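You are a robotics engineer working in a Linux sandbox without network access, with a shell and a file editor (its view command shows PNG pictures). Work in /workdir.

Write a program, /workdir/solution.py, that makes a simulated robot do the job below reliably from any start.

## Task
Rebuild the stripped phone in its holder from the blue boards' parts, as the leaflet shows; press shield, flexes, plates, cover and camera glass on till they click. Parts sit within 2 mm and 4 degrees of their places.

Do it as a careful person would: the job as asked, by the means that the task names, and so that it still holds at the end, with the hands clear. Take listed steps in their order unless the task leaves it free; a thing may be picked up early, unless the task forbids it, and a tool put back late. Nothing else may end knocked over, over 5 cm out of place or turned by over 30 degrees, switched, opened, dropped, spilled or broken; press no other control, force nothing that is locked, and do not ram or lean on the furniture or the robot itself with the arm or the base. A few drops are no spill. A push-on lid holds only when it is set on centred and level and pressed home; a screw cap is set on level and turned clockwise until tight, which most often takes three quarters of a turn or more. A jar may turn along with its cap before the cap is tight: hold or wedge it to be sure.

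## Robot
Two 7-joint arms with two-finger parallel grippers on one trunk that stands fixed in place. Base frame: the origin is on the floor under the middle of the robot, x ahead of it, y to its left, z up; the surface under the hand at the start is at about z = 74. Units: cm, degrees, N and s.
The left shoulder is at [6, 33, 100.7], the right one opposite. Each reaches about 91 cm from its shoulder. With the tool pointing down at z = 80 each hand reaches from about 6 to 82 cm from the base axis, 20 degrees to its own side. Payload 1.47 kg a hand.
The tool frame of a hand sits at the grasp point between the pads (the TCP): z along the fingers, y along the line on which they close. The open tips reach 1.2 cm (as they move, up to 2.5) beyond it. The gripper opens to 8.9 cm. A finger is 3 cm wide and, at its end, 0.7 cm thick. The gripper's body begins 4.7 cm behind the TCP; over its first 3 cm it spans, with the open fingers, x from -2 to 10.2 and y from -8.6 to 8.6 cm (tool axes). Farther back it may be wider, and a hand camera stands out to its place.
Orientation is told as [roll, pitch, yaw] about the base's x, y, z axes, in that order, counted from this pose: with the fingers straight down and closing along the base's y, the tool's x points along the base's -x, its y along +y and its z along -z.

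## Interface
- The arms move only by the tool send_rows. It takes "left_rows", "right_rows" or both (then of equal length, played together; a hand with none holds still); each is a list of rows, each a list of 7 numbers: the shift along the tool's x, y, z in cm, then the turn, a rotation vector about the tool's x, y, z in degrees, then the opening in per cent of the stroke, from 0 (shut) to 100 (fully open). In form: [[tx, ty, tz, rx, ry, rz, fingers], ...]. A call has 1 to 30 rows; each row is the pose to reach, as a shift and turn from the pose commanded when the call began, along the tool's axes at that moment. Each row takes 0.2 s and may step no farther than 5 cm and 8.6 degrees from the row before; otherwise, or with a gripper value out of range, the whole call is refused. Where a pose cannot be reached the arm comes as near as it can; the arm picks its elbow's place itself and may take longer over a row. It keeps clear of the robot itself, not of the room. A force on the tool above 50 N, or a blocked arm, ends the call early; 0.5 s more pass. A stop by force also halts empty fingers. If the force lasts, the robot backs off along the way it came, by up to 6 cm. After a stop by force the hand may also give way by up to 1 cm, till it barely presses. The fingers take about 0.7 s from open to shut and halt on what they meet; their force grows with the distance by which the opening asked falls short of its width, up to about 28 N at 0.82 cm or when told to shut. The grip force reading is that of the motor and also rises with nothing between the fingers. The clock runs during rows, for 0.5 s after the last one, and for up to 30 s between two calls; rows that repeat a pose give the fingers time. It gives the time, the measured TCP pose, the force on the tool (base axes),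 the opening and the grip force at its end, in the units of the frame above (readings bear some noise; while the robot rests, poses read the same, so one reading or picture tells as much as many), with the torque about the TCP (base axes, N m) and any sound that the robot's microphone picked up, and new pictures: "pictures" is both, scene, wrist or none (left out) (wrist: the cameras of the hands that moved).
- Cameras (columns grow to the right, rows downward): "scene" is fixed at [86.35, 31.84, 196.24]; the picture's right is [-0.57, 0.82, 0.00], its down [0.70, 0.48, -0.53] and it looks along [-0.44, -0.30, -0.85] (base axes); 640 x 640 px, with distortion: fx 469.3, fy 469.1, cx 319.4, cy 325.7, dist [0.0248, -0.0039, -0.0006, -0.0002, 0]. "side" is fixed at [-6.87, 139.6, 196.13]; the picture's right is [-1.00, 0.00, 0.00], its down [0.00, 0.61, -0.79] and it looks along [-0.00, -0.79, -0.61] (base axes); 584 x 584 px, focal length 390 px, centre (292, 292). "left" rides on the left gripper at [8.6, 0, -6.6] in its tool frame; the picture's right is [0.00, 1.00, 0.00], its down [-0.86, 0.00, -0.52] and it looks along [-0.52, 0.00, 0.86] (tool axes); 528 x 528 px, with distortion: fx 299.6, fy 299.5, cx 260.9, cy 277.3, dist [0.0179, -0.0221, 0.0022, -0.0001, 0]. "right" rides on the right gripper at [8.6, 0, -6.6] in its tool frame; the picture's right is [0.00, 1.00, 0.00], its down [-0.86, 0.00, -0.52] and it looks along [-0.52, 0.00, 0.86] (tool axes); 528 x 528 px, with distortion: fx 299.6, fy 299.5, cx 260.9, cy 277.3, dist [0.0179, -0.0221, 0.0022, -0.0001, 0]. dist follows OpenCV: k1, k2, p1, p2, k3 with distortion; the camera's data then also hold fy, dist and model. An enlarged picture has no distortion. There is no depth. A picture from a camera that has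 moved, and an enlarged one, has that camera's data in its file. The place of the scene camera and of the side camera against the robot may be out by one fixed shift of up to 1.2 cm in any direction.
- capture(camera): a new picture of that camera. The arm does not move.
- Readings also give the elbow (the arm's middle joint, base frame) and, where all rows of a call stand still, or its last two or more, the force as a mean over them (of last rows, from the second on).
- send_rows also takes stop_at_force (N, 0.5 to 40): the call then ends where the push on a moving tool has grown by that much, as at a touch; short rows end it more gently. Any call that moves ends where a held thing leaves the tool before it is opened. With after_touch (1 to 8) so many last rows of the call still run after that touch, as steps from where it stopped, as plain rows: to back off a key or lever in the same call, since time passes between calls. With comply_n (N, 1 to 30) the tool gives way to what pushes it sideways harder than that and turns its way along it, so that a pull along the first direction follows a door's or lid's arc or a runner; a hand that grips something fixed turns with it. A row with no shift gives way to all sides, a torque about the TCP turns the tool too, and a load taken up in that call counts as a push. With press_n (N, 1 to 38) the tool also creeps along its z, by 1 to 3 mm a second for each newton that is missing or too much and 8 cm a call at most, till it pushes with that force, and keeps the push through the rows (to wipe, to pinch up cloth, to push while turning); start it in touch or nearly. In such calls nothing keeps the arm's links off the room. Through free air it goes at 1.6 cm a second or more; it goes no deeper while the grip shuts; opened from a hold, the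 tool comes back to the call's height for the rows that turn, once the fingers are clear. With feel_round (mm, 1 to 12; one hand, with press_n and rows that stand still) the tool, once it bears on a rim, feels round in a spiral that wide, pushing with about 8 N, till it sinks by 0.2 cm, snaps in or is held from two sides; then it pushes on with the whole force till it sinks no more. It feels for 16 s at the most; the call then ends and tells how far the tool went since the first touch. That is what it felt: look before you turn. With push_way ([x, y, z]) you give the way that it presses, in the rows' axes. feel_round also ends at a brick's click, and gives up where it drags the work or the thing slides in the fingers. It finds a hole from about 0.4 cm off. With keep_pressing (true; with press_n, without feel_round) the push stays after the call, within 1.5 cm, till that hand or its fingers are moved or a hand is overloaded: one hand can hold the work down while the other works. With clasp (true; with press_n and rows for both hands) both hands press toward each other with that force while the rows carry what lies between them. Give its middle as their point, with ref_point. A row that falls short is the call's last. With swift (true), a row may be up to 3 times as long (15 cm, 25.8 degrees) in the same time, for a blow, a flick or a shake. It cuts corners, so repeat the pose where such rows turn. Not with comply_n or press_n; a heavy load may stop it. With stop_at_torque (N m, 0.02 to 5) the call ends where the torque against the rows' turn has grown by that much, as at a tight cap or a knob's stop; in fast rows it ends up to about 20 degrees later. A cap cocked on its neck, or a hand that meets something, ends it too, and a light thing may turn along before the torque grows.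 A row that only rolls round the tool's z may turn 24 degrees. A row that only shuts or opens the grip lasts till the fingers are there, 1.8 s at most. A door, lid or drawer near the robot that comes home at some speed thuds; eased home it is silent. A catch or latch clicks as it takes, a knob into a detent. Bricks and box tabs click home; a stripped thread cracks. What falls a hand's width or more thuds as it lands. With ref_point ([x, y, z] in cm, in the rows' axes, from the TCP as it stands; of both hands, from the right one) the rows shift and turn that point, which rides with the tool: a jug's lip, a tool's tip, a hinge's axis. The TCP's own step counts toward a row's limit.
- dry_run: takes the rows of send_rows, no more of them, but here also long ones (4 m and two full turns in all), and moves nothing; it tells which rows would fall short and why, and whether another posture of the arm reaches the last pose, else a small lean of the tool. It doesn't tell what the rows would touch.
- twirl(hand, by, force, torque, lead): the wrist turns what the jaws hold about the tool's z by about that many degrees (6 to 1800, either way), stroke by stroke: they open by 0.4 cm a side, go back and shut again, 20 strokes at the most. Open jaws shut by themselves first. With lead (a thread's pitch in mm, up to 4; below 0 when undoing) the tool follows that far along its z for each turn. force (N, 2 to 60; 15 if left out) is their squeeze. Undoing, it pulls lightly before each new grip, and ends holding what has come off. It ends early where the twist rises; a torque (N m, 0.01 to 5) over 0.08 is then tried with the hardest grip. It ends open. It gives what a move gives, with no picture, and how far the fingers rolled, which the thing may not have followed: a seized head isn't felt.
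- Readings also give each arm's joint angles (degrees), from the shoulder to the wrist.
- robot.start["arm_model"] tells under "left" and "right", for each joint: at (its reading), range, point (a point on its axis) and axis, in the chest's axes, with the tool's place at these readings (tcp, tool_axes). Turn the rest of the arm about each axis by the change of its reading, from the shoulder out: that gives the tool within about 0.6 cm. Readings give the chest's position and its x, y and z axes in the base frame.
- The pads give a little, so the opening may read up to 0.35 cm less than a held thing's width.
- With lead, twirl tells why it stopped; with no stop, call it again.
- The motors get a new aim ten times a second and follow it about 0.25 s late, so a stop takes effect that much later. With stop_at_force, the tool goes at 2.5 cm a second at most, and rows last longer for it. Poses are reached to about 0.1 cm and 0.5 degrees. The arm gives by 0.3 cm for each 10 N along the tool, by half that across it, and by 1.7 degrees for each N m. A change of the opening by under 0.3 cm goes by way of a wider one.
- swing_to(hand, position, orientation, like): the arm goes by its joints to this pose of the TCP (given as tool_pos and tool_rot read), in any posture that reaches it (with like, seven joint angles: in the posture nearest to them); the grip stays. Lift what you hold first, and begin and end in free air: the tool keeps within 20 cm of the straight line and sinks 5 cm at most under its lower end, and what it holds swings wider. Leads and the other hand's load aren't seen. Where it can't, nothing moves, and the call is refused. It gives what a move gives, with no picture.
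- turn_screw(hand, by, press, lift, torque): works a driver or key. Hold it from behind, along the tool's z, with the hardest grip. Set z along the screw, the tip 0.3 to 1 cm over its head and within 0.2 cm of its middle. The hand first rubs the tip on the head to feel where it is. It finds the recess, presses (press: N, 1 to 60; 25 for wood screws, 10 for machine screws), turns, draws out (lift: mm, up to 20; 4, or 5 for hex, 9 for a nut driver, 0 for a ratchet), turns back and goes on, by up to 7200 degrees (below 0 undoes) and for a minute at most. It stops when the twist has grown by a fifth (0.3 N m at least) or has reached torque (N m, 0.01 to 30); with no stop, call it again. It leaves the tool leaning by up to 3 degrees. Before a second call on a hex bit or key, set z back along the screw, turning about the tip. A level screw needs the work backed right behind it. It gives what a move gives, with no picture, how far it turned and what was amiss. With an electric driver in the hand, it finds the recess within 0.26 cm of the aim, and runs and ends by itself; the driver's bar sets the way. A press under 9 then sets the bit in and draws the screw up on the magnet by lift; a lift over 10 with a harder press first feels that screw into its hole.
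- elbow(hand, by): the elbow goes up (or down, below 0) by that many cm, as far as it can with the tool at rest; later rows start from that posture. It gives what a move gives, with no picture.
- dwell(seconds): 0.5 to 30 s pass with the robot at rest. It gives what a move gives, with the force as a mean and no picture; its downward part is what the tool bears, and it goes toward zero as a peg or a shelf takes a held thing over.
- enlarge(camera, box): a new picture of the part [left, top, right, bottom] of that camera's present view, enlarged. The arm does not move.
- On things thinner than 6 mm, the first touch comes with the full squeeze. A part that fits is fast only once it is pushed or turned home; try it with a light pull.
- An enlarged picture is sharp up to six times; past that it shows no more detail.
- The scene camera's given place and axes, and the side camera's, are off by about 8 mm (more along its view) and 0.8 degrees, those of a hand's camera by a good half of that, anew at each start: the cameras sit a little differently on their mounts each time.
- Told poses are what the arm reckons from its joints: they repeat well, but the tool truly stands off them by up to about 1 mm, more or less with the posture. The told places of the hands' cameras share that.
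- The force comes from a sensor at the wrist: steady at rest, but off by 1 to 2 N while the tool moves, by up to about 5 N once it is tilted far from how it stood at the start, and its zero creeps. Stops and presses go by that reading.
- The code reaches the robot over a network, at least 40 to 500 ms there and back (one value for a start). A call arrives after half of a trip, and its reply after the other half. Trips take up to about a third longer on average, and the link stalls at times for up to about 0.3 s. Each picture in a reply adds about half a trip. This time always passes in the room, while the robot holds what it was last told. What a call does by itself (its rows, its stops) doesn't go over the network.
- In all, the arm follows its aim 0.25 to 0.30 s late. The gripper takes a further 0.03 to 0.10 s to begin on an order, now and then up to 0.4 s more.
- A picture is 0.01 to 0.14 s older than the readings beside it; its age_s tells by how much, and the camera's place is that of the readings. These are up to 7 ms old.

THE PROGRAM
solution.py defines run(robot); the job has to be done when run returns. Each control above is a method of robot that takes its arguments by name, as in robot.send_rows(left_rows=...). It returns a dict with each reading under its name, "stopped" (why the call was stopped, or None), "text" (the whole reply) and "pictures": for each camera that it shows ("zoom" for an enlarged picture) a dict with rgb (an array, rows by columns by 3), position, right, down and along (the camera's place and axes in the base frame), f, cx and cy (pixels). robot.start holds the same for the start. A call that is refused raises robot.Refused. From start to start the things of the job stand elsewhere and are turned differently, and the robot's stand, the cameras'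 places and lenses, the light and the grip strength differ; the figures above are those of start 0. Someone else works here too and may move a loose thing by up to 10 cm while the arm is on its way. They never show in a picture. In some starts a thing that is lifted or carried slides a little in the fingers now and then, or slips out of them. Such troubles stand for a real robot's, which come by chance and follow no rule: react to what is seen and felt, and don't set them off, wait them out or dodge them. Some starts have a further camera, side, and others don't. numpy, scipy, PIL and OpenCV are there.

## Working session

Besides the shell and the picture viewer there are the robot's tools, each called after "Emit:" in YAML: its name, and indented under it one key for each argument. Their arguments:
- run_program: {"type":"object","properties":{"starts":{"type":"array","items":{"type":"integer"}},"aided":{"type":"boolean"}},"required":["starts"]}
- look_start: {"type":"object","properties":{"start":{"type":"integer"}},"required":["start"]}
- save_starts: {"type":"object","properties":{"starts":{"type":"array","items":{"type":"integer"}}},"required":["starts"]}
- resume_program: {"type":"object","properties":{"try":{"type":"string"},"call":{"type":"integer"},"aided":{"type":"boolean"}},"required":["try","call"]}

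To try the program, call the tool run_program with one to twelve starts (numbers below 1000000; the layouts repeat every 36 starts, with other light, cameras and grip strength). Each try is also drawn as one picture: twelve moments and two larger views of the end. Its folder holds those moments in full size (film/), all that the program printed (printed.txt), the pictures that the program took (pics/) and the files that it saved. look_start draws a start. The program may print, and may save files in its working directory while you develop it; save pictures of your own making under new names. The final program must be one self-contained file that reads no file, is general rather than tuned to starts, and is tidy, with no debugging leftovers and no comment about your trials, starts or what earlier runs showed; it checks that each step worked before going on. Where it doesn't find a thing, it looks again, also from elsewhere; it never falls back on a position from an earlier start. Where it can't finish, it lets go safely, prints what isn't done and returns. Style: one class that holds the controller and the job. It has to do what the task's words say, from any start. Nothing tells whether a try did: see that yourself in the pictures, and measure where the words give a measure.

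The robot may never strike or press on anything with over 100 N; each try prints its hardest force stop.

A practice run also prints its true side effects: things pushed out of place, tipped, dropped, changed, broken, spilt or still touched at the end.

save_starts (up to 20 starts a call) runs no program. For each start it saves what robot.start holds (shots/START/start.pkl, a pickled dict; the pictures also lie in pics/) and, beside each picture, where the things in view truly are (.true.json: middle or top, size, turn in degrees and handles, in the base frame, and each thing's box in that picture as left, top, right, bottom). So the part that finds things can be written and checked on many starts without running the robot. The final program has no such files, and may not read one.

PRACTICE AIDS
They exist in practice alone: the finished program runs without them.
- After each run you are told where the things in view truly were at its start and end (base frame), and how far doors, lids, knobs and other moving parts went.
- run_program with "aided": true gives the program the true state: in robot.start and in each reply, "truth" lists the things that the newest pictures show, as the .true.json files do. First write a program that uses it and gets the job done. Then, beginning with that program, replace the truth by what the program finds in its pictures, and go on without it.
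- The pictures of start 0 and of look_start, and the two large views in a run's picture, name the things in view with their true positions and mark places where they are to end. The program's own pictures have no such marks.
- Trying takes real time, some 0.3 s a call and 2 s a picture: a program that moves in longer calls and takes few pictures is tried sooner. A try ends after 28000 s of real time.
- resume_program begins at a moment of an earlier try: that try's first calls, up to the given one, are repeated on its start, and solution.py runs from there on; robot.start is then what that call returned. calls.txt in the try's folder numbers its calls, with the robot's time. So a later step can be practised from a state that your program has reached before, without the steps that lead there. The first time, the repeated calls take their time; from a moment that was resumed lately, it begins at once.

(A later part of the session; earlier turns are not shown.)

View /workdir/tmp/a.png

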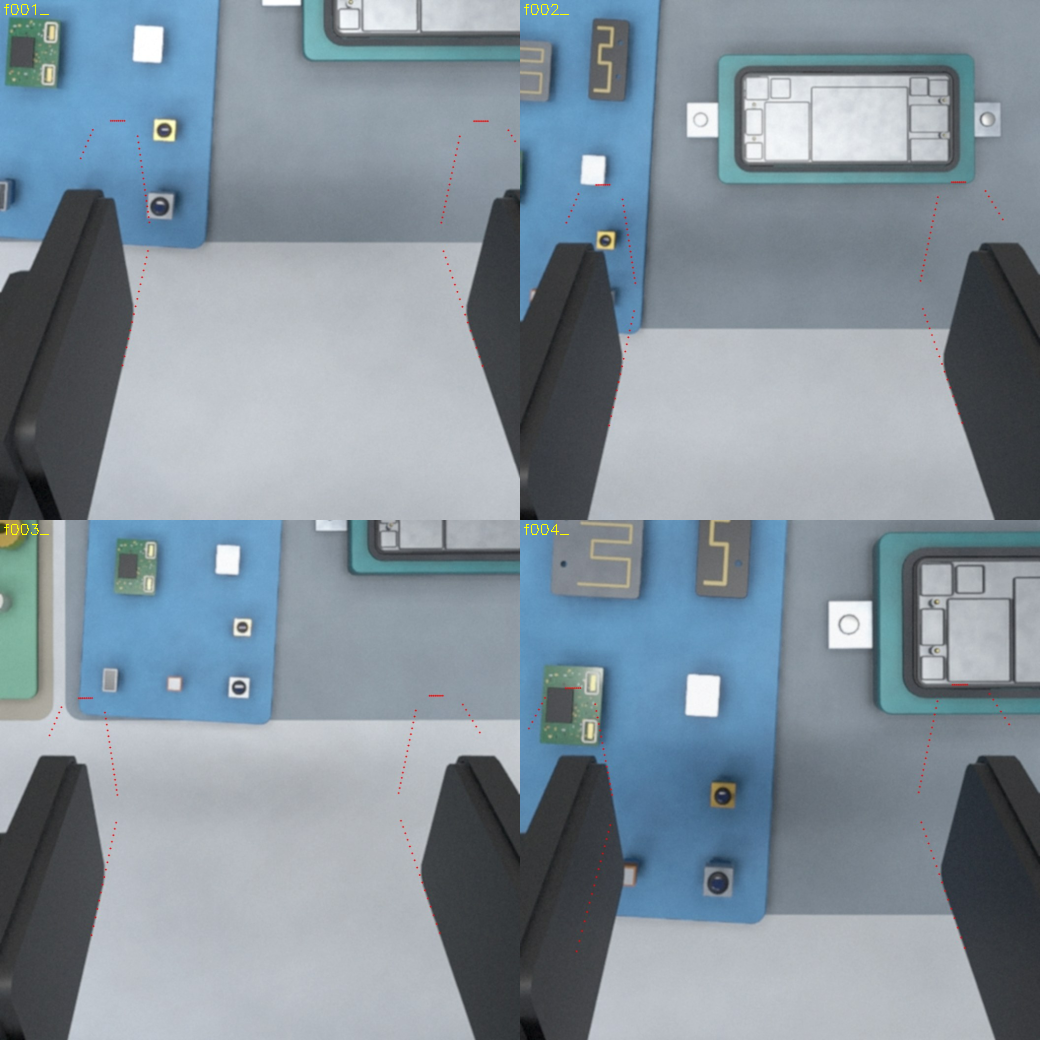

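```bash
cd /workdir; ls; wc -l core.py; grep -n "def " core.py
```

```text
an1.py
arm.py
base_explore.py
cal0.py
cal1.py
cal2.py
core.py
core_v1.py
core_v10.py
core_v10a.py
core_v11.py
core_v12.py
core_v13.py
core_v2.py
core_v3.py
core_v4.py
core_v5.py
core_v6.py
core_v7.py
core_v8.py
core_v9.py
dev.py
drops.py
ed.py
ev.py
ev.sh
ex_top.py
fit0.py
lg.sh
m0.py
m1.py
m2.py
m3.py
m4.py
m5.py
m6.py
m7.py
m8.py
m9.py
m_drop.py
mk.py
mont.py
off.py
pics
runs
shots
sm.py
solution.py
start0
tmp
vis0.py
1372 core.py
152:def frame(x=0.0, y=0.0, z=0.0, rx=0.0, ry=0.0, rz=0.0):
160:def between(start, end):
166:def unlike(one, other, shift, turn):
171:def apply(pose, points):
175:def yaw_of(pose):
179:def tilt_of(pose):
183:def apart(one, other):
188:def heading_of(pose):
193:def is_steep(tool):
197:def level(pose, height=None):
202:def sits(part, offset, slack):
210:def symmetry(shapes):
218:def lying(part):
226:    def merit(turn):
240:def finger_length(gap):
245:def corner(gap, lean=LEAN):
251:def tool_for(place, gap, lean=LEAN):
255:def hand_points(width):
262:def outline(shapes, inward=False, walls=False, sign=0, spacing=0.15, faces=0):
286:def ring_outline(rings, height):
296:def solid_outline(part):
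301:    def face(shape, marks):
311:def finger_outline(gap):
325:def moved(pose, edges):
333:def facing(edges, eye):
341:def block(pose, shape, margin=0.0):
348:def hidden(points, eye, blocks):
360:def headroom(points, table, blocks):
369:def camera_of(picture):
375:def project(shot, points):
386:def in_view(shot, pixels, margin=4):
390:def sample(image, pixels):
395:def sight(shot, edges, pose, blocks):
415:def contrast(view, reach):
425:def fit(shots, edges, guess, reach, spread, blocks=()):
433:    def views():
482:def ground_grid(middle, cells, scale):
487:def shadow(points, eye, middle):
492:def top_view(shot, ground, blur):
499:def edge_field(shot, ground, scale):
507:def peaks(score, width):
512:def search(shot, edges, middle, span, yaws, scale):
528:def changes(before, after, part):
540:    def toward(points):
551:def attitudes(part, step):
561:def tumble(shots, part, spot, step):
570:    def cells(points, eye, limit):
590:def lying_level(shot, part, spot, step):
598:def squared(pose):
605:def recognise(shots, part, spot):
629:    def __init__(self, robot):
653:    def tool(self, hand):
659:    def gap(self, hand):
662:    def tip(self, hand):
665:    def load(self, hand):
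668:    def note(self, reply):
672:    def move(self, hand, *legs, **options):
692:    def posture(self, hand, target, way):
698:        def error(angles):
712:    def strain(self, hand, pads):
719:    def at_ease(self, hand, pose, height=None, limit=EASY_TURN):
725:    def swing(self, hand, target, like):
737:    def lift(self, hand, height, opening=None, pace=0.6):
740:    def travel(self, hand, target, opening):
760:    def cross(self, hand, target, way=0):
775:    def reach(self, hand, target, opening):
783:    def touch(self, hand, expected, leeway):
791:    def push(self, hand):
802:    def park(self, hand):
807:    def let_go(self, hand):
814:    def use(self, hand):
822:    def shot(self, hand, picture):
831:    def capture(self, hand):
834:    def look(self, hand, point, size):
845:    def overview(self, hand):
854:    def calibrate(self, hand):
863:    def board_outline(self, hand):
869:    def phone_outline(self):
883:    def measure_phone(self, hand, blocks=(), near=True):
900:    def survey(self, hand):
921:    def sound(self, hand, place):
931:    def study(self, hand):
944:    def seat_of(self, part):
948:    def goal(self, part, phone):
953:    def near_seat(self, part):
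957:    def table(self, hand):
960:    def obstacles(self, part):
972:    def buried(self, part, pose):
977:    def holds(self, part):
980:    def view(self, part, pose):
983:    def measure(self, part, place, reach, spread):
997:    def approach(self, part, place):
1012:    def confirm(self, part, place):
1027:    def examine(self, part, spot):
1045:    def recognised(self, part, spots):
1047:        def bears(pose):
1059:    def locate(self, part):
1064:        def promise(spot):
1068:        def explained(spot):
1080:    def best_grip(self, part):
1092:        def cost(grip, width, bother):
1104:    def free_wrist(self, part):
1119:    def pick(self, part):
1147:    def regard(self, part, held):
1157:    def release(self, part, target):
1168:    def carry(self, part, held, place, height):
1183:    def place(self, part, held):
1195:    def lay_down(self, loose, spot):
1199:        def lowered():
1218:    def set_aside(self, part):
1241:    def inspect(self, part, phone):
1252:    def feel(self, part, spot):
1259:    def slide(self, part, offset, wedge):
1279:    def press(self, part):
1295:    def settle(self, part):
1313:    def fit_part(self, part):
1337:    def review(self, names):
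1348:    def prepare(self):
1355:    def work(self):
1371:def run(robot):
```

```bash
cd /workdir; cat mk.py; cat m7.py; cat tmp/cal.py; cat ed.py; ls runs/046_start158 runs/045_start158 runs/045_start158/pics
```

```text
# python3 mk.py            -> final program
# python3 mk.py main.py [state.pkl] -> debug build with that run()
import sys,base64,zlib
s=open('core.py').read()
if len(sys.argv)>1:
    st=base64.b64encode(zlib.compress(open(sys.argv[2],'rb').read())).decode() if len(sys.argv)>2 else ''
    s+=f'\nSTATE={st!r}\n'+open('dev.py').read()+'\n'+open(sys.argv[1]).read()
open('solution.py','w').write(s); compile(s,'solution.py','exec')
def run(robot):
    b=Dev(robot)
    try: b.prepare(); print('>> prepared')
    except RuntimeError as e: print('>>', e)
    raise SystemError('end of harness')
import sys,json,glob,pickle; sys.path.insert(0,'/workdir')
from core import *
st=pickle.load(open('shots/0/start.pkl','rb')); b=PhoneBuilder(Record(start=st)); nominal=b.mount['left']
def load(f,mount):
    j=json.load(open(f[:-3]+'json')); im=cv2.imread(f)[...,::-1]
    return Record(image=np.sqrt(im.astype('f4')/255),blocks=[],camera=mount.copy(),dist=np.zeros(5),focal=np.array([j['f'],j.get('fy',j['f'])]),centre=np.array([j['cx'],j['cy']]))
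def overlay(shot, edges, pose):
    im = np.ascontiguousarray((shot.image ** 1.5 * 255).astype('u1')[..., ::-1])
    for p in sight(shot, edges, pose, ()).pixels: cv2.circle(im, tuple(np.rint(p * 16).astype(int)), 20, (0, 0, 255), -1, cv2.LINE_AA, 4)
    return im
if __name__=='__main__':
    mount=nominal; ims=[]
    for f in sorted(glob.glob('runs/045_start158/pics/*zoom.png')):
        shot=load(f,mount); edges=moved(np.linalg.inv(mount),finger_outline(6.0))
        pose,q=fit([shot],edges,shot.camera,(1,1,1,0,0,0),(0.5,0.5,0.5,0.1,0.1,0.4)); ims.append(overlay(shot,edges,pose))
        mount=mount@np.linalg.inv(pose)@shot.camera; print(q,between(nominal,mount).round(2))
    cv2.imwrite('tmp/a.png',np.vstack([np.hstack(ims[:2]),np.hstack(ims[2:])]))
# tiny edit helper: rep(old,new), method(name,text)
import re
S={'s':open('/workdir/core.py').read()}
def rep(a,b):
    assert S['s'].count(a)==1,(S['s'].count(a),a); S['s']=S['s'].replace(a,b)
def method(name,text,indent='    '):
    s=S['s']; m=re.search(r'^'+indent+r'def '+name+r'\(',s,re.M); assert m,name
    e=re.compile(r'^\n+(?=('+indent+r'(def |# |@))|def |class )',re.M).search(s,m.end())
    S['s']=s[:m.start()]+(text.strip('\n')+'\n' if text else '')+s[e.start()+(0 if text else 1):]
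def save(): open('/workdir/core.py','w').write(S['s']); compile(S['s'],'core','exec')
runs/045_start158:
calls.txt
film
film.png
pics
printed.txt
solution.py

runs/045_start158/pics:
000_left.json
000_left.png
000_right.json
000_right.png
000_scene.json
000_scene.png
000_side.json
000_side.png
004_zoom.json
004_zoom.png
007_zoom.json
007_zoom.png
011_zoom.json
011_zoom.png
015_zoom.json
015_zoom.png

runs/046_start158:
calls.txt
f001_.jpg
f001_.pkl
f002_.jpg
f002_.pkl
f003_.jpg
f003_.pkl
f004_.jpg
f004_.pkl
film
film.png
log.txt
pics
printed.txt
solution.py
```

```bash
cd /workdir; sed -n 1,630p core.py
```

```text
"""Rebuilds a stripped phone in its holder from the parts on the two blue boards.

Each hand leans 45 degrees outward and grips with the low corner of its pads, which
puts its camera right above the part. Parts, phone and fingers are measured by fitting
their outlines to enlarged pictures; heights are taken by touch.

Poses are 4 x 4 matrices in cm. A thing's own axes: u along the phone toward its dock,
v across it toward the cameras' side, w up.
"""
from types import SimpleNamespace as Record

import cv2
import numpy as np
from numpy.lib.stride_tricks import sliding_window_view
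from scipy.ndimage import gaussian_filter1d, maximum_filter, maximum_filter1d
from scipy.optimize import least_squares
from scipy.spatial.transform import Rotation

SIDE = {"left": 1, "right": -1}
STROKE = 8.88
LEAN = 45
EASY_TURN = 55
PACE = 1.2  # cm a row over the table: within longer rows the hand dips
SHOULDER = {"left": (6, 33, 0), "right": (6, -33, 0)}  # from the chest
ARM_REACH, WRIST_OFFSET, HAND_LENGTH = 64, 7.6, 24.7
STRETCHED = 25  # the elbow's angle at the arm's longest reach
# A finger as boxes: how far out from its pad and back from its tip each lies, and its half sizes.
FINGER = [(0.34, 2.95, (1.58, 0.39, 3.0)), (0.9, 3.5, (0.95, 0.5, 3.0)), (0.9, 6.5, (1.9, 1.9, 2.3))]
WALL = -40  # the wrist keeps to the left of this
OVERSTEP = 17  # and no farther than this on the side of the other arm
SWIVEL = {"left": 20, "right": -25}  # third joint: turns both elbows to the left, away from the wall
TABLE = 74.0
BOARD_THICKNESS = 0.5
PEDESTAL = 0.8
FLOOR_HEIGHT = 1.65

# The parts, by the leaflet's steps.
# home: place on the board. seat: what the part rests on, and where.
# shapes: each (u, v, length, breadth, corner radius, bottom, top); the first is the body.
# rings: half axes of printed ellipses, for a part whose body looks like its seat. hollow: shapes seen from below.
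# grip: (u, v, w) of the pads' corner, and any further lean. width: what lies between the pads.
# pinch: how far short of that they are told to close.
# twist: how far it may turn between the pads, where that is more than its length suggests.
# clear: least height of that corner above the seat. drift: how far it swings back as it drops from there.
# spots: where the part is pressed. ends: where a fingertip slides it, if not at its spots.
# eager: it clicks at the lightest touch. traps: loose parts that are checked once more before it goes on.
# sure: the fit's quality that tells it from its empty seat or its underside.
PARTS = {
    "main board": dict(
        hand="left", home=(-3.0, -4.0), seat=("phone", -3.85, -0.8, 0), pocket=True,
        shapes=[(0, 0, 2.7, 3.6, 0.06, 0, 0.15), (-0.5, 0, 1.2, 1.6, 0.04, 0.15, 0.3),
                (0.95, 1.1, 0.64, 1.04, 0.15, 0.15, 0.3), (0.95, -1.1, 0.64, 1.04, 0.15, 0.15, 0.3)],
        grip=(0, 0.45, -0.08), width=2.68, clear=0.2, spots=[(-0.5, 0, 0.3)], sure=0.85),
    "dock board": dict(
        hand="right", home=(-6.6, -11.5), seat=("phone", 5.25, 0, 0), pocket=True,
        shapes=[(0, 0, 2.3, 1.6, 0.06, 0, 0.14), (-0.76, 0.3, 0.64, 1.04, 0.15, 0.14, 0.28),
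                (0.77, 0, 0.74, 0.86, 0.15, 0.14, 0.45)],
        grip=(0, 0, -0.07), width=2.28, clear=0.25, spots=[(0.77, 0, 0.45)], sure=0.85),
    "front camera": dict(
        hand="left", home=(0.0, -11.5), seat=("phone", -5.95, -2.05, 0), pocket=True,
        shapes=[(0, 0, 0.9, 0.9, 0.06, 0, 0.5), (0, 0, 0.7, 0.7, 0, 0.5, 0.5)],
        grip=(0, 0, 0.22), width=0.9, clear=0.25, spots=[(0, 0, 0.5)]),
    "ear speaker": dict(
        hand="left", home=(-4.2, -11.5), seat=("phone", -5.95, -0.2, 0), pocket=True,
        shapes=[(0, 0, 0.9, 1.5, 0.06, 0, 0.45), (0, 0, 0.7, 1.3, 0, 0.45, 0.45)],
        grip=(0, 0.3, 0.2), width=0.9, clear=0.25, spots=[(0, 0, 0.45)]),
    "wide camera": dict(
        hand="left", home=(4.2, -7.6), seat=("phone", -4.25, 1.95, 0), pocket=True,
        shapes=[(0, 0, 1.1, 1.1, 0.06, 0, 0.6), (0, 0, 0.8, 0.8, 0.4, 0.6, 0.75)],
        grip=(0, 0, 0.24), width=1.1, clear=0.18, spots=[(0, 0, 0.75)]),
    "main camera": dict(
        hand="left", home=(4.2, -11.5), seat=("phone", -5.75, 1.95, 0), pocket=True,
        shapes=[(0, 0, 1.3, 1.3, 0.06, 0, 0.6), (0, 0, 1.0, 1.0, 0.5, 0.6, 0.75)],
        grip=(0, -0.48, 0.36), width=1.3, twist=5, clear=0.64, drift=0.04, spots=[(0, 0, 0.75)]),
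    "coin motor": dict(
        hand="right", home=(3.2, -11.5), seat=("phone", 4.61, 2.05, 0), pocket=True,
        shapes=[(0, 0, 1.0, 1.0, 0.5, 0, 0.4), (0, 0, 0.71, 0.71, 0.355, 0.4, 0.4)],
        grip=(0, 0, -0.03), width=1.0, pinch=0.22, clear=0.18, spots=[(0, 0, 0.4)]),
    "headphone jack": dict(
        hand="right", home=(7.2, -11.5), seat=("phone", 5.87, 1.95, 0), pocket=True,
        shapes=[(0, 0, 1.1, 0.9, 0.06, 0, 0.5), (0.395, 0, 0.19, 0.8, 0, 0.5, 0.5)],
        grip=(0, 0, 0.26), width=1.1, clear=0.45, spots=[(0, 0, 0.5)]),
    "speaker box": dict(
        hand="right", home=(-1.2, -11.5), seat=("phone", 5.25, -2.0, 0), pocket=True,
        shapes=[(0, 0, 2.3, 1.3, 0.06, 0, 0.5), (0, 0, 2.1, 1.1, 0, 0.5, 0.5),
                (-0.36, 0, 1.22, 0.87, 0.33, 0.5, 0.5), (0.735, 0, 0.38, 0.38, 0.19, 0.5, 0.5)],
        grip=(0, 0, 0.22), width=2.28, clear=0.25, spots=[(0, 0, 0.5)]),
    "battery": dict(
        hand="right", home=(-5.2, -5.4), seat=("phone", 0.8, -0.35, 0), pocket=True,
        shapes=[(0, 0, 6.0, 4.6, 0.1, 0, 0.45), (-2.72, 0, 0.54, 4.56, 0, 0.45, 0.45),
                (0.85, -0.93, 3.56, 2.4, 0.2, 0.45, 0.45), (0.85, -0.93, 3.44, 2.28, 0.16, 0.45, 0.45)],
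        grip=(0, -0.2, 0.15), width=6.0, clear=0.18, spots=[(0, 0, 0.45)], ends=[(-2, 0, 0.45), (2, 0, 0.45)]),
    "chip shield": dict(
        hand="left", home=(3.0, -3.2), seat=("main board", -0.5, 0, 0.3),
        shapes=[(0, 0, 1.46, 1.86, 0.1, -0.15, 0.12)], hollow=[(0, 0, 1.26, 1.66, 0.04, 0, 0.15)],
        grip=(0, 0.17, -0.1), width=1.47, clear=0.18, spots=[(0, 0, 0.12)], clicks=True, eager=True, sure=0.88,
        traps=["main board", "dock board", "battery"]),
    "battery flex": dict(
        hand="right", home=(5.6, -1.1), seat=("main board", 1.82, -1.1, 0.45),
        shapes=[(0, 0, 2.2, 0.85, 0.1, 0, 0.1), (0.8, 0, 0.42, 0.62, 0.1, 0.1, 0.1),
                (-0.87, 0, 0.45, 0.85, 0.05, 0.1, 0.1)],
        grip=(0, 0, -0.12), width=2.2, clear=0.05, spots=[(-0.87, 0, 0.1)], clicks=True, eager=True),
    "long flex": dict(
        hand="right", home=(-4.0, 0.3), seat=("phone", 0.8, 0.3, 0.45),
        shapes=[(0, 0, 7.85, 0.85, 0.1, 0, 0.1), (-3.69, 0, 0.46, 0.85, 0.05, 0.1, 0.1),
                (3.69, 0, 0.46, 0.85, 0.05, 0.1, 0.1)],
        grip=(0, 0, -0.15), width=7.84, clear=0.05, spots=[(-3.7, 0, 0.1), (3.7, 0, 0.1)], clicks=True),
    "charging coil": dict(
        hand="right", home=(5.0, -6.1), seat=("phone", 1.65, -1.35, 0.45),
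        shapes=[(0, 0, 3.4, 2.3, 0.3, 0, 0.1)], rings=[(1.505, 1.015), (0.73, 0.332)],
        grip=(0, 0, -0.12), width=3.39, clear=0.06, spots=[(0, 0, 0.1)]),
    "dock plate": dict(
        hand="left", home=(3.6, 4.0), seat=("phone", 5.3, 0, 0.62),
        shapes=[(0, 0, 2.4, 5.3, 0.25, 0, 0.16), (0.7, 1.14, 0.32, 0.32, 0.16, 0.16, 0.16),
                (0.7, -1.07, 0.32, 0.32, 0.16, 0.16, 0.16), (-0.36, 2.03, 0.98, 0.165, 0, 0.16, 0.16),
                (-0.36, -2.03, 0.98, 0.165, 0, 0.16, 0.16)],
        grip=(0, 0, -0.08), width=2.4, clear=0.05, spots=[(0.3, 0, 0.16)], clicks=True,
        traps=["front camera", "ear speaker", "coin motor", "headphone jack", "speaker box"]),
    "board plate": dict(
        hand="left", home=(-2.2, 3.0), seat=("phone", -4.45, -0.65, 0.62),
        shapes=[(0, 0, 4.1, 3.9, 0.25, 0, 0.16), (-1.5, 1.62, 0.32, 0.32, 0.16, 0.16, 0.16),
                (-1.5, -0.53, 0.32, 0.32, 0.16, 0.16, 0.16), (0.38, 1.4, 2.38, 0.11, 0, 0.16, 0.16),
                (0.38, -1.41, 2.38, 0.11, 0, 0.16, 0.16)],
        grip=(0, 0, -0.08), width=4.08, clear=0.05, spots=[(-1.0, 0.4, 0.16)], clicks=True),
    "back cover": dict(
        hand="right", home=(0.0, 8.5), seat=("phone", 0, 0, 0),
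        shapes=[(0, 0, 13.6, 6.0, 0.6, 0, 0.93), (-4.98, 1.92, 2.96, 1.47, 0.2, 0.93, 0.93)],
        grip=(-6.63, 1.92, 0.5, 5), width=0.32, pinch=0.32, clear=0.78, spots=[(0, 0, 0.93)],
        ends=[(-4.5, -0.5, 0.93), (4.5, 0, 0.93)], clicks=True, traps=["wide camera", "main camera", "charging coil"]),
    "camera glass": dict(
        hand="left", home=(0.0, 10.55), seat=("back cover", -5.0, 1.95, 0.8),
        shapes=[(0, 0, 3.25, 1.73, 0.28, 0.13, 0.34), (-0.73, 0, 1.1, 1.1, 0.55, 0.34, 0.34),
                (0.72, 0, 0.92, 0.92, 0.46, 0.34, 0.34)],
        grip=(0, 0, 0.08), width=3.3, clear=0.24, spots=[(0, 0, 0.34)], clicks=True, eager=True),
}
BOARDS = {"left": (0, 0, 12.8, 27.8, 0.6, 0, 0), "right": (0, 0, 18.8, 27.8, 0.6, 0, 0)}
HOLDER = (0, 0, 16.5, 8.3, 0.6, -0.28, -0.28)
BEZEL = (0, 0, 14.47, 6.88, 1.0, -0.28, 0)
RIM = (0, 0, 13.11, 5.49, 0.6, 0, 0.22)
TABS = [(u, 0, size, size, 0, -1.6, top) for u in (-9.5, 9.5) for size, top in ((2.1, -1.3), (0.9, -1.05))]
CLEARING = -11  # v of free table between the boards, where a stray part is laid down
FORECOURT = -26  # v of free table where the hand has room to turn a part over
STEEP = 21  # the most that a hand can lean further with its fingers on the table
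MAX_TURN = 3.3
RIB_HEIGHT = 0.15
POCKET_PLAY = 0.06
BEVEL = 0.025
AJAR = 0.14  # the fingers let go by this little, so that they guide the part and spare its neighbours
DRAG = 0.007  # how far opening fingers draw a part back, for each cm of its width


def frame(x=0.0, y=0.0, z=0.0, rx=0.0, ry=0.0, rz=0.0):
    """The pose with this shift and this rotation vector, in degrees."""
    pose = np.eye(4)
    pose[:3, :3] = Rotation.from_rotvec([rx, ry, rz], degrees=True).as_matrix()
    pose[:3, 3] = x, y, z
    return pose


def between(start, end):
    """The shift and rotation vector that lead from start to end, in start's axes."""
    step = np.linalg.inv(start) @ end
    return np.r_[step[:3, 3], Rotation.from_matrix(step[:3, :3]).as_rotvec(degrees=True)]


def unlike(one, other, shift, turn):
    """How far two poses differ, in multiples of a shift and a turn."""
    return np.linalg.norm(between(one, other) / np.r_[shift * np.ones(3), turn * np.ones(3)])


def apply(pose, points):
    return np.asarray(points, float) @ pose[:3, :3].T + pose[:3, 3]


def yaw_of(pose):
    return np.degrees(np.arctan2(pose[1, 0], pose[0, 0]))


def tilt_of(pose):
    return np.degrees(np.arccos(np.clip(pose[2, 2], -1, 1)))


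def apart(one, other):
    """The distance between two poses over the table."""
    return np.linalg.norm(one[:2, 3] - other[:2, 3])


def heading_of(pose):
    """How far a pose is turned from the phone's way, in which a hand leans straight outward."""
    return (yaw_of(pose) + 270) % 360 - 180


def is_steep(tool):
    return tool[2, 2] > -np.cos(np.radians(LEAN + 12))


def level(pose, height=None):
    """The same place and heading without tilt, at another height if one is given."""
    return frame(*pose[:2, 3], pose[2, 3] if height is None else height, rz=yaw_of(pose))


def sits(part, offset, slack):
    """Whether a part lies well at this offset from its seat."""
    corners = np.array([*part.shapes[0][2:4], 0]) / 2 * [[1, 1, 0], [1, -1, 0], [-1, 1, 0], [-1, -1, 0]]
    marks = corners if part.pocket else np.array(part.ends or part.spots)
    limit = 0.12 if part.clicks else 0.07 + 0.006 * part.size
    return abs(apply(offset, marks) - marks).max() < limit + slack and abs(yaw_of(offset)) < MAX_TURN


def symmetry(shapes):
    """The least turn after which a part looks the same."""
    _, _, length, breadth, radius, _, _ = shapes[0]
    if {(-u, -v, *rest) for u, v, *rest in shapes} != set(shapes):
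        return 360
    return 180 if length != breadth else 90 if 2 * radius < length else 5


def lying(part):
    """A copy of a part; if it is overturned, as a block on its lowest face that rolls upright about its u."""
    _, _, length, breadth, _, bottom, top = part.shapes[0]
    sizes = np.array([length, breadth, top - bottom])
    flat = min(length, breadth) > 3 * sizes[2]
    if tilt_of(part.pose) < (90 if flat else 45):
        return Record(**vars(part), base=np.eye(4), upright=True)

    def merit(turn):
        pose, (across, along, _) = part.pose @ turn, sizes @ abs(turn[:3, :3])
        handy = (along > across) == flat if abs(along - across) > 0.3 else True
        stands = pose[2, 2] - flat * (turn[2, 2] > -0.5)
        return 100 * stands + 4 * abs(turn[2, 1]) + 2 * handy - 0.2 * turn[2, 1] - abs(heading_of(pose)) / 180

    turn = max((frame(0, 0, 0, *way) for way in Rotation.create_group("O").as_rotvec(degrees=True)), key=merit)
    across, along, height = sizes @ abs(turn[:3, :3])
    base = part.middle @ turn @ frame(z=-height / 2)
    block_only = dict(pose=part.pose @ base, shapes=[(0, 0, across, along, 0, 0, height)], top=height, width=across,
                      grip=frame(z=0.4 * height - 0.12), edges=moved(np.linalg.inv(base) @ part.middle, part.solid))
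    return Record(**{**vars(part), **block_only}, base=base, upright=False, flat=flat)


def finger_length(gap):
    """How far the tips reach beyond the TCP; the fingers swing on an arc."""
    return np.sqrt(30.25 - (gap / 2 - 0.894) ** 2) - 2.99


def corner(gap, lean=LEAN):
    """The level frame midway between the pads' low corners, in the tool's frame."""
    c, s = np.cos(np.radians(lean)), np.sin(np.radians(lean))
    return np.array([[0, c, s, -1.5], [1, 0, 0, 0], [0, s, -c, finger_length(gap)], [0, 0, 0, 1]])


def tool_for(place, gap, lean=LEAN):
    return place @ np.linalg.inv(corner(gap, lean))


def hand_points(width):
    """Points on the underside of the open fingers and of the gripper's body, in the pads' frame."""
    points = [(side * (width / 2 + out), along, abs(along) + rise) for side in (-1, 1)
              for along in np.linspace(-2, 2, 21) for out, rise in ((0.1, 0), (0.55, 0), (1.0, 0), (1.7, 0.75))]
    return np.array([*points, (8.6, -5.4, 4.2), (-8.6, -5.4, 4.2), *((x, -10.3, 4.7) for x in (-3, 0, 3))])


def outline(shapes, inward=False, walls=False, sign=0, spacing=0.15, faces=0):
    """Edge points as rows: place, normal, tangent, depth of the wall below, sign of contrast, faces (see facing)."""
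    rows = []
    for u, v, length, breadth, radius, bottom, top in shapes:
        half = np.array([length, breadth]) / 2 - radius
        marks = []
        for angle in np.arange(4) * np.pi / 2:
            normal = np.round([np.cos(angle), np.sin(angle)])
            along = np.array([-normal[1], normal[0]])
            run = abs(along) @ half - 0.04
            if run > 0:
                for t in np.linspace(-run, run, max(int(2 * run / spacing), 8)):
                    marks.append((normal * (half + radius) + t * along, normal))
            if radius > 0.155:
                for turn in angle + np.radians([9, 27, 45, 63, 81]):
                    ray = np.array([np.cos(turn), np.sin(turn)])
< truncated lines 278-345 >
...op) / 2), half


def hidden(points, eye, blocks):
    """Which points cannot be seen from the eye."""
    out = np.zeros(points.shape[:-1], bool)
    for pose, half in blocks:
        inverse = np.linalg.inv(pose)
        start = apply(inverse, points)
        way = apply(inverse, eye) - start + 1e-9
        a, b = (-half - start) / way, (half - start) / way
        out |= np.minimum(a, b).max(-1).clip(0) < np.maximum(a, b).min(-1).clip(None, 1)
    return out


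def headroom(points, table, blocks):
    """How far the points keep above the table and the level boxes that stand on it."""
    ground = np.full(len(points), table)
    for pose, half in blocks:
        over = (abs((points - pose[:3, 3]) @ pose[:3, :2]) < half[:2] + 0.1).all(1)
        ground[over] = np.maximum(ground[over], pose[2, 3] + half[2])
    return (points[:, 2] - ground).min()


def camera_of(picture):
    pose = frame(*picture["position"])
    pose[:3, :3] = Rotation.from_matrix(np.stack([picture[k] for k in ("right", "down", "along")], 1)).as_matrix()
    return pose


def project(shot, points):
    local = apply(np.linalg.inv(shot.camera), points)
    x, y = (local[..., :2] / local[..., 2:].clip(0.1)).clip(-1.5, 1.5).T
    k1, k2, p1, p2, k3 = shot.dist
    r = x * x + y * y
    gain = 1 + r * (k1 + r * (k2 + r * k3))
    warped = np.array([x * gain + 2 * p1 * x * y + p2 * (r + 2 * x * x),
                       y * gain + 2 * p2 * x * y + p1 * (r + 2 * y * y)])
    return warped.T * shot.focal + shot.centre


def in_view(shot, pixels, margin=4):
    return ((pixels > margin) & (pixels < np.array(shot.image.shape[1::-1]) - 1 - margin)).all(-1)


def sample(image, pixels):
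    pixels = pixels.astype(np.float32)
    return cv2.remap(image, pixels[..., 0], pixels[..., 1], cv2.INTER_LINEAR, borderMode=cv2.BORDER_REPLICATE)


def sight(shot, edges, pose, blocks):
    """Where a model's visible edges fall in a picture, and how they move with its pose."""
    eye = shot.camera[:3, 3]
    local_eye = apply(np.linalg.inv(pose), eye)
    edges = facing(edges, local_eye)
    points, normals = edges[:, 0:3].copy(), edges[:, 3:6]
    points[:, 2] -= (((local_eye - points) * normals).sum(1) > 0) * edges[:, 9]
    seen = in_view(shot, project(shot, apply(pose, points)))
    seen &= ~hidden(apply(pose, points + 0.04 * normals + [0, 0, 0.01]), eye, [*shot.blocks, *blocks])
    points, edges = points[seen], edges[seen]
    pixels = project(shot, apply(pose, points))
    along = project(shot, apply(pose, points + 0.01 * edges[:, 6:9])) - pixels
    along /= np.linalg.norm(along, axis=1, keepdims=True)
    across = along[:, ::-1] * [-1, 1]
    across *= np.sign(((project(shot, apply(pose, points + 0.01 * edges[:, 3:6])) - pixels) * across).sum(1))[:, None]
    slopes = np.stack([((project(shot, apply(pose @ frame(*step), points)) - pixels) * across).sum(1) / 1e-3
                       for step in 1e-3 * np.eye(6)], 1)
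    return Record(shot=shot, pixels=pixels, along=along, across=across, slopes=slopes, sign=edges[:, 10])


def contrast(view, reach):
    """Edge strength at every half pixel along each edge point's normal, reach pixels to either side."""
    offsets = np.arange(-2 * reach - 8, 2 * reach + 9) / 2
    line = view.pixels[:, None] + offsets[:, None] * view.across[:, None]
    profile = sum(sample(view.shot.image, line + k * view.along[:, None]) for k in (-3, -1.5, 0, 1.5, 3)) / 5
    slope = 2 * gaussian_filter1d(profile, 2, axis=1, order=1)[:, 8:-8]
    signed = (view.sign[:, None] * slope.sum(2) / 1.7).clip(0)
    return np.where(view.sign[:, None] == 0, np.linalg.norm(slope, axis=2), signed)


def fit(shots, edges, guess, reach, spread, blocks=()):
    """Fits an edge model's pose to pictures; returns it with the share of edges that were found.

    reach: how far to search in up to three of the six freedoms. spread: how far each may be off.
    """
    pose, reach, spread = guess, np.array(reach, float), np.array(spread, float)
    axes, free = np.flatnonzero(reach), np.flatnonzero(spread)

    def views():
        return [view for view in (sight(shot, edges, pose, blocks) for shot in shots) if len(view.pixels) > 5]

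    for _ in range(2 if len(axes) else 0):
        seen = views()
        if not seen:
            return guess, 0.0
        slopes = np.vstack([view.slopes[:, axes] for view in seen])
        travel = abs(slopes).max(0) * reach[axes]
        counts = np.ceil(travel / 0.8).clip(1, 12).astype(int)
        steps = reach[axes] / counts
        grid = np.stack(np.meshgrid(*[np.arange(-n, n + 1) * s for n, s in zip(counts, steps)])).reshape(len(axes), -1)
        span = int(travel.sum()) + 2
        strength = np.vstack([contrast(view, span) for view in seen])
        strength = maximum_filter1d(strength / (strength + 0.03), 2 * int((travel / counts).max()) + 1, axis=1)
        cells = np.rint(2 * (slopes @ grid + span)).astype(int)
        change = np.zeros(6)
        change[axes] = grid[:, np.take_along_axis(strength, cells, 1).sum(0).argmax()]
        pose = pose @ frame(*change)
        reach[axes] = np.minimum(3 * steps, reach[axes])

    offsets = np.arange(-24, 25) / 2
    for band in (3, 2.5, 2, 2):
        seen = views()
        if not seen:
            return guess, 0.0
        slopes = np.vstack([view.slopes for view in seen])
        grain = np.clip(BEVEL * abs(slopes[:, :2]).max(), 1, 3)
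        slopes, span = slopes[:, free], band * grain
        strength = np.vstack([contrast(view, 12) for view in seen])
        crests = (strength >= np.roll(strength, 1, 1)) & (strength > np.roll(strength, -1, 1)) & (abs(offsets) <= span)
        best = (crests * strength * np.exp(-(offsets / span) ** 2)).argmax(1).clip(1, 47)
        before, peak, after = (strength[np.arange(len(best)), best + k] for k in (-1, 0, 1))
        gaps = offsets[best] + 0.25 * (before - after) / (before - 2 * peak + after - 1e-9)
        found = (abs(gaps) <= span + 0.5) & (peak > max(0.008, 3 * np.percentile(strength, 30)))
        gaps = np.where(found, gaps, 0)
        drift = between(guess, pose)[free]
        step = np.zeros(len(free))
        for _ in range(6):
            weights = found * peak / (peak + 0.03) / (1 + ((gaps - slopes @ step) / grain) ** 2)
            weights *= 150 * len(seen) / len(gaps) / grain ** 2
            step = np.linalg.solve(slopes.T * weights @ slopes + np.diag(spread[free] ** -2),
                                   slopes.T * weights @ gaps - drift / spread[free] ** 2)
        change = np.zeros(6)
        change[free] = step
        pose = pose @ frame(*change)
    return pose, float(np.mean(found & (abs(gaps - slopes @ step) < 1.3 * grain)))


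def ground_grid(middle, cells, scale):
    ticks = np.arange(-cells, cells + 1) / scale
    return np.dstack(np.meshgrid(ticks, ticks, [0.0])) + middle


def shadow(points, eye, middle):
    """Where points appear from an eye on the level plane through middle, counted from middle."""
    return (eye + (points - eye) * (middle[2] - eye[2]) / (points[..., 2:] - eye[2]) - middle)[..., :2]


def top_view(shot, ground, blur):
    """A picture laid on a grid of points, and which of them it shows."""
    pixels = project(shot, ground)
    seen = in_view(shot, pixels) & ~hidden(ground, shot.camera[:3, 3], shot.blocks)
    return sample(cv2.GaussianBlur(shot.image, (0, 0), blur), pixels), seen


def edge_field(shot, ground, scale):
    """Edge strength on a level grid, as complex numbers whose angle is twice the edge normal's."""
    image, seen = top_view(shot, ground, 0.5 * shot.focal[0] / (shot.camera[2, 3] - ground[0, 0, 2]) / scale)
    twice = ((cv2.Sobel(image, -1, 1, 0) + 1j * cv2.Sobel(image, -1, 0, 1)) ** 2).sum(2) / 64
    size = np.sqrt(abs(twice)) + 1e-9
    return (seen * twice / (size * (size + 0.02))).astype(np.complex64)


def peaks(score, width):
    """The cells of a map's local maxima, highest first."""
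    return sorted(map(tuple, np.argwhere(score == maximum_filter(score, width))), key=lambda cell: -score[cell])


def search(shot, edges, middle, span, yaws, scale):
    """Level poses within span of middle at which an edge model matches, best first."""
    radius = int(np.linalg.norm(edges[:, :2], axis=1).max() * scale) + 4
    ground = ground_grid(middle, int(span * scale) + radius, scale)
    field, inner, scores = edge_field(shot, ground, scale), np.s_[radius:-radius, radius:-radius], []
    for yaw in yaws:
        turned = moved(frame(rz=yaw), edges)
        cells = np.rint(turned[:, :2] * scale).astype(int) + radius
        kernel = np.zeros((2 * radius + 1,) * 2, np.complex64)
        np.add.at(kernel, (cells[:, 1], cells[:, 0]), (turned[:, 3] + 1j * turned[:, 4]) ** 2 / len(edges))
        scores.append(sum(cv2.filter2D(f(field).copy(), -1, f(kernel).copy(), borderType=cv2.BORDER_CONSTANT)
                          for f in (np.real, np.imag))[inner])
    turn = np.argmax(scores, 0)
    return [frame(*ground[inner][cell], rz=yaws[turn[cell]]) for cell in peaks(np.max(scores, 0), scale + 1)[:4]]


def changes(before, after, part):
    """Spots of a part's size at which two pictures from one place differ, also close beside its pedestal."""
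    eye, size = after.camera[:3, 3], np.sqrt(np.prod(part.shapes[0][2:4]))
    middle = np.array([eye[0] + 13, eye[1], TABLE + FLOOR_HEIGHT])
    ground = ground_grid(middle, 280, 10)
    (old, seen), (new, still) = (top_view(shot, ground, 0.8) for shot in (before, after))
    old *= np.median((new / (old + 1e-3))[seen & still], axis=0)
    change = np.linalg.norm(np.maximum(new - cv2.dilate(old, None), cv2.erode(old, None) - new).clip(0), axis=2)
    change = change / (change + 0.05) * (seen & still)
    beside = np.linalg.norm(ground - part.pedestal[:3, 3], axis=2) > 0.5 * part.size + 0.4
    whole, rest = (cv2.GaussianBlur(image, (0, 0), 3 * size) for image in (change, change * beside))

    def toward(points):
        return sample(whole, 10 * shadow(points, eye, middle)[None] + 280)[0]

    spots = []
    for image in (whole, rest):
        spots += [Record(place=ground[cell], eye=eye, strength=image[cell], toward=toward)
                  for cell in peaks(image, int(15 * size)) if image[cell] > 0.25
                  and all(np.linalg.norm(ground[cell] - spot.place) > 0.5 * part.size for spot in spots)]
    return spots


def attitudes(part, step):
    """The ways in which a part may lie, but for those that look alike."""
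    turns, spins = [], np.arange(0, max(symmetry(part.shapes), 90), step)
    for tilt in range(0, 181, 15):
        if part.size < 3 or abs(tilt - 90) > 40:
            ways = np.linspace(0, 2 * np.pi, max(4 * round(6 * np.sin(np.radians(tilt))), 1), endpoint=False)
            turns += [frame(rx=tilt * np.cos(way), ry=tilt * np.sin(way)) for way in ways]
    return [turn @ spin for spin in (frame(rz=angle) for angle in spins) for turn in turns]


def tumble(shots, part, spot, step):
    """Poses of a part's middle near a spot, in any attitude, at which its edges match; best first."""
    middle, scale = spot.place, np.clip(18 / part.size, 4, 14)
    span, radius = int(0.6 * part.size * scale), int(part.size * scale) + 2
    reach = span + int(2 * scale)
    depths = np.linspace(-1.6, 1.6, int(scale) + 3)[:, None] * (spot.eye - middle) / (spot.eye - middle)[2]
    places = (ground_grid(middle, span, scale)[:, :, None] + depths).reshape(-1, 3)
    ground, prior = ground_grid(middle, reach + radius, scale), 0.5 + spot.toward(places) / spot.strength

    def cells(points, eye, limit):
        return tuple(np.rint(shadow(points, eye, middle) * scale).astype(int).clip(-limit, limit).T[::-1] + limit)

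    views = [(shot.camera[:3, 3], sliding_window_view(edge_field(shot, ground, scale), (2 * reach + 1,) * 2),
              cells(places, shot.camera[:3, 3], reach)) for shot in shots]
    found = []
    for turn in attitudes(part, step):
        edges, score = moved(frame(*middle) @ turn, part.solid), 0
        for eye, windows, shifts in views:
            seen = facing(edges, eye)
            start, end = (shadow(seen[:, :3] + run * seen[:, 6:9], eye, middle) for run in (0, 0.01))
            along = (end - start) @ [1, 1j]
            weights = -100 * along.conj() ** 2 / abs(along)
            match = np.tensordot(weights.astype(np.complex64), windows[cells(seen[:, :3], eye, radius)], 1)
            score += (match.real[shifts] - 0.15 * len(seen)) * prior
        score[places[:, 2] + edges[:, 2].min() - middle[2] < TABLE - 0.6] = -np.inf
        found.append((score.max(), frame(*places[score.argmax()]) @ turn))
    return [pose for _, pose in sorted(found, key=lambda entry: -entry[0])]


def lying_level(shot, part, spot, step):
    """Level poses of a part's middle in line with a spot, the best at each height."""
    edges, ray = facing(part.solid, np.array([0, 0, 100])), spot.eye - spot.place
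    yaws, scale = np.arange(0, symmetry(part.shapes), step), np.clip(40 / part.size, 6, 20)
    places = [spot.place + ray * (height - spot.place[2]) / ray[2] for height in TABLE + np.arange(0.2, 3, 0.6)]
    return [search(shot, edges, place, 0.5 + 0.15 * part.size, yaws, scale)[0] for place in places]


def squared(pose):
    """The nearest pose with one of its axes upright."""
    axis = max(np.r_[pose[:3, :3].T, -pose[:3, :3].T], key=lambda way: way[2])
    turn = Rotation.align_vectors([[0, 0, 1]], [axis])[0].as_rotvec(degrees=True)
    return pose @ frame(0, 0, 0, *turn @ pose[:3, :3])


def recognise(shots, part, spot):
    """Fits a part to pictures of a spot, however it lies; returns (pose of its middle, quality), likeliest first."""
    step, guesses, results = np.clip(16 / part.size, 3, 10), [], []
    for pose in tumble(shots, part, spot, step)[:400]:
        if len(guesses) < 11 and all(unlike(pose, other, 0.4, 20) > 1 for other in guesses):
            guesses.append(pose)
    loose = (0.3, 0.3, 0.3, 10, 10, 10)
    for pose in guesses + lying_level(shots[0], part, spot, step):
        for reach in ((0.15 + 0.03 * part.size,) * 3 + (0, 0, 0), (0, 0, 0, 10, 10, step)):
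            pose, _ = fit(shots, part.solid, pose, reach, loose)
        for turn in (frame(), frame(rx=180), frame(ry=180), frame(rz=180)):
            flat = squared(pose @ turn)
            upright_axis = (0.3, 0.3, 0.3, *10 * abs(flat[2, :3]))
            for guess, spread, favour in ((pose @ turn, loose, 1), (flat, upright_axis, 1.2)):
                result, quality = fit(shots, part.solid, guess, np.zeros(6), np.round(spread, 3))
                count = sum(len(sight(shot, part.solid, result, ()).pixels) for shot in shots)
                favour *= 0.5 + spot.toward(result[None, :3, 3])[0] / spot.strength
                results.append(((quality - 0.55) * count * favour, result, quality))
    return [result[1:] for result in sorted(results, key=lambda result: -result[0])]


class PhoneBuilder:
    """Moves the arms, measures with the hand cameras and does the job."""

    def __init__(self, robot):
        self.robot = robot
```

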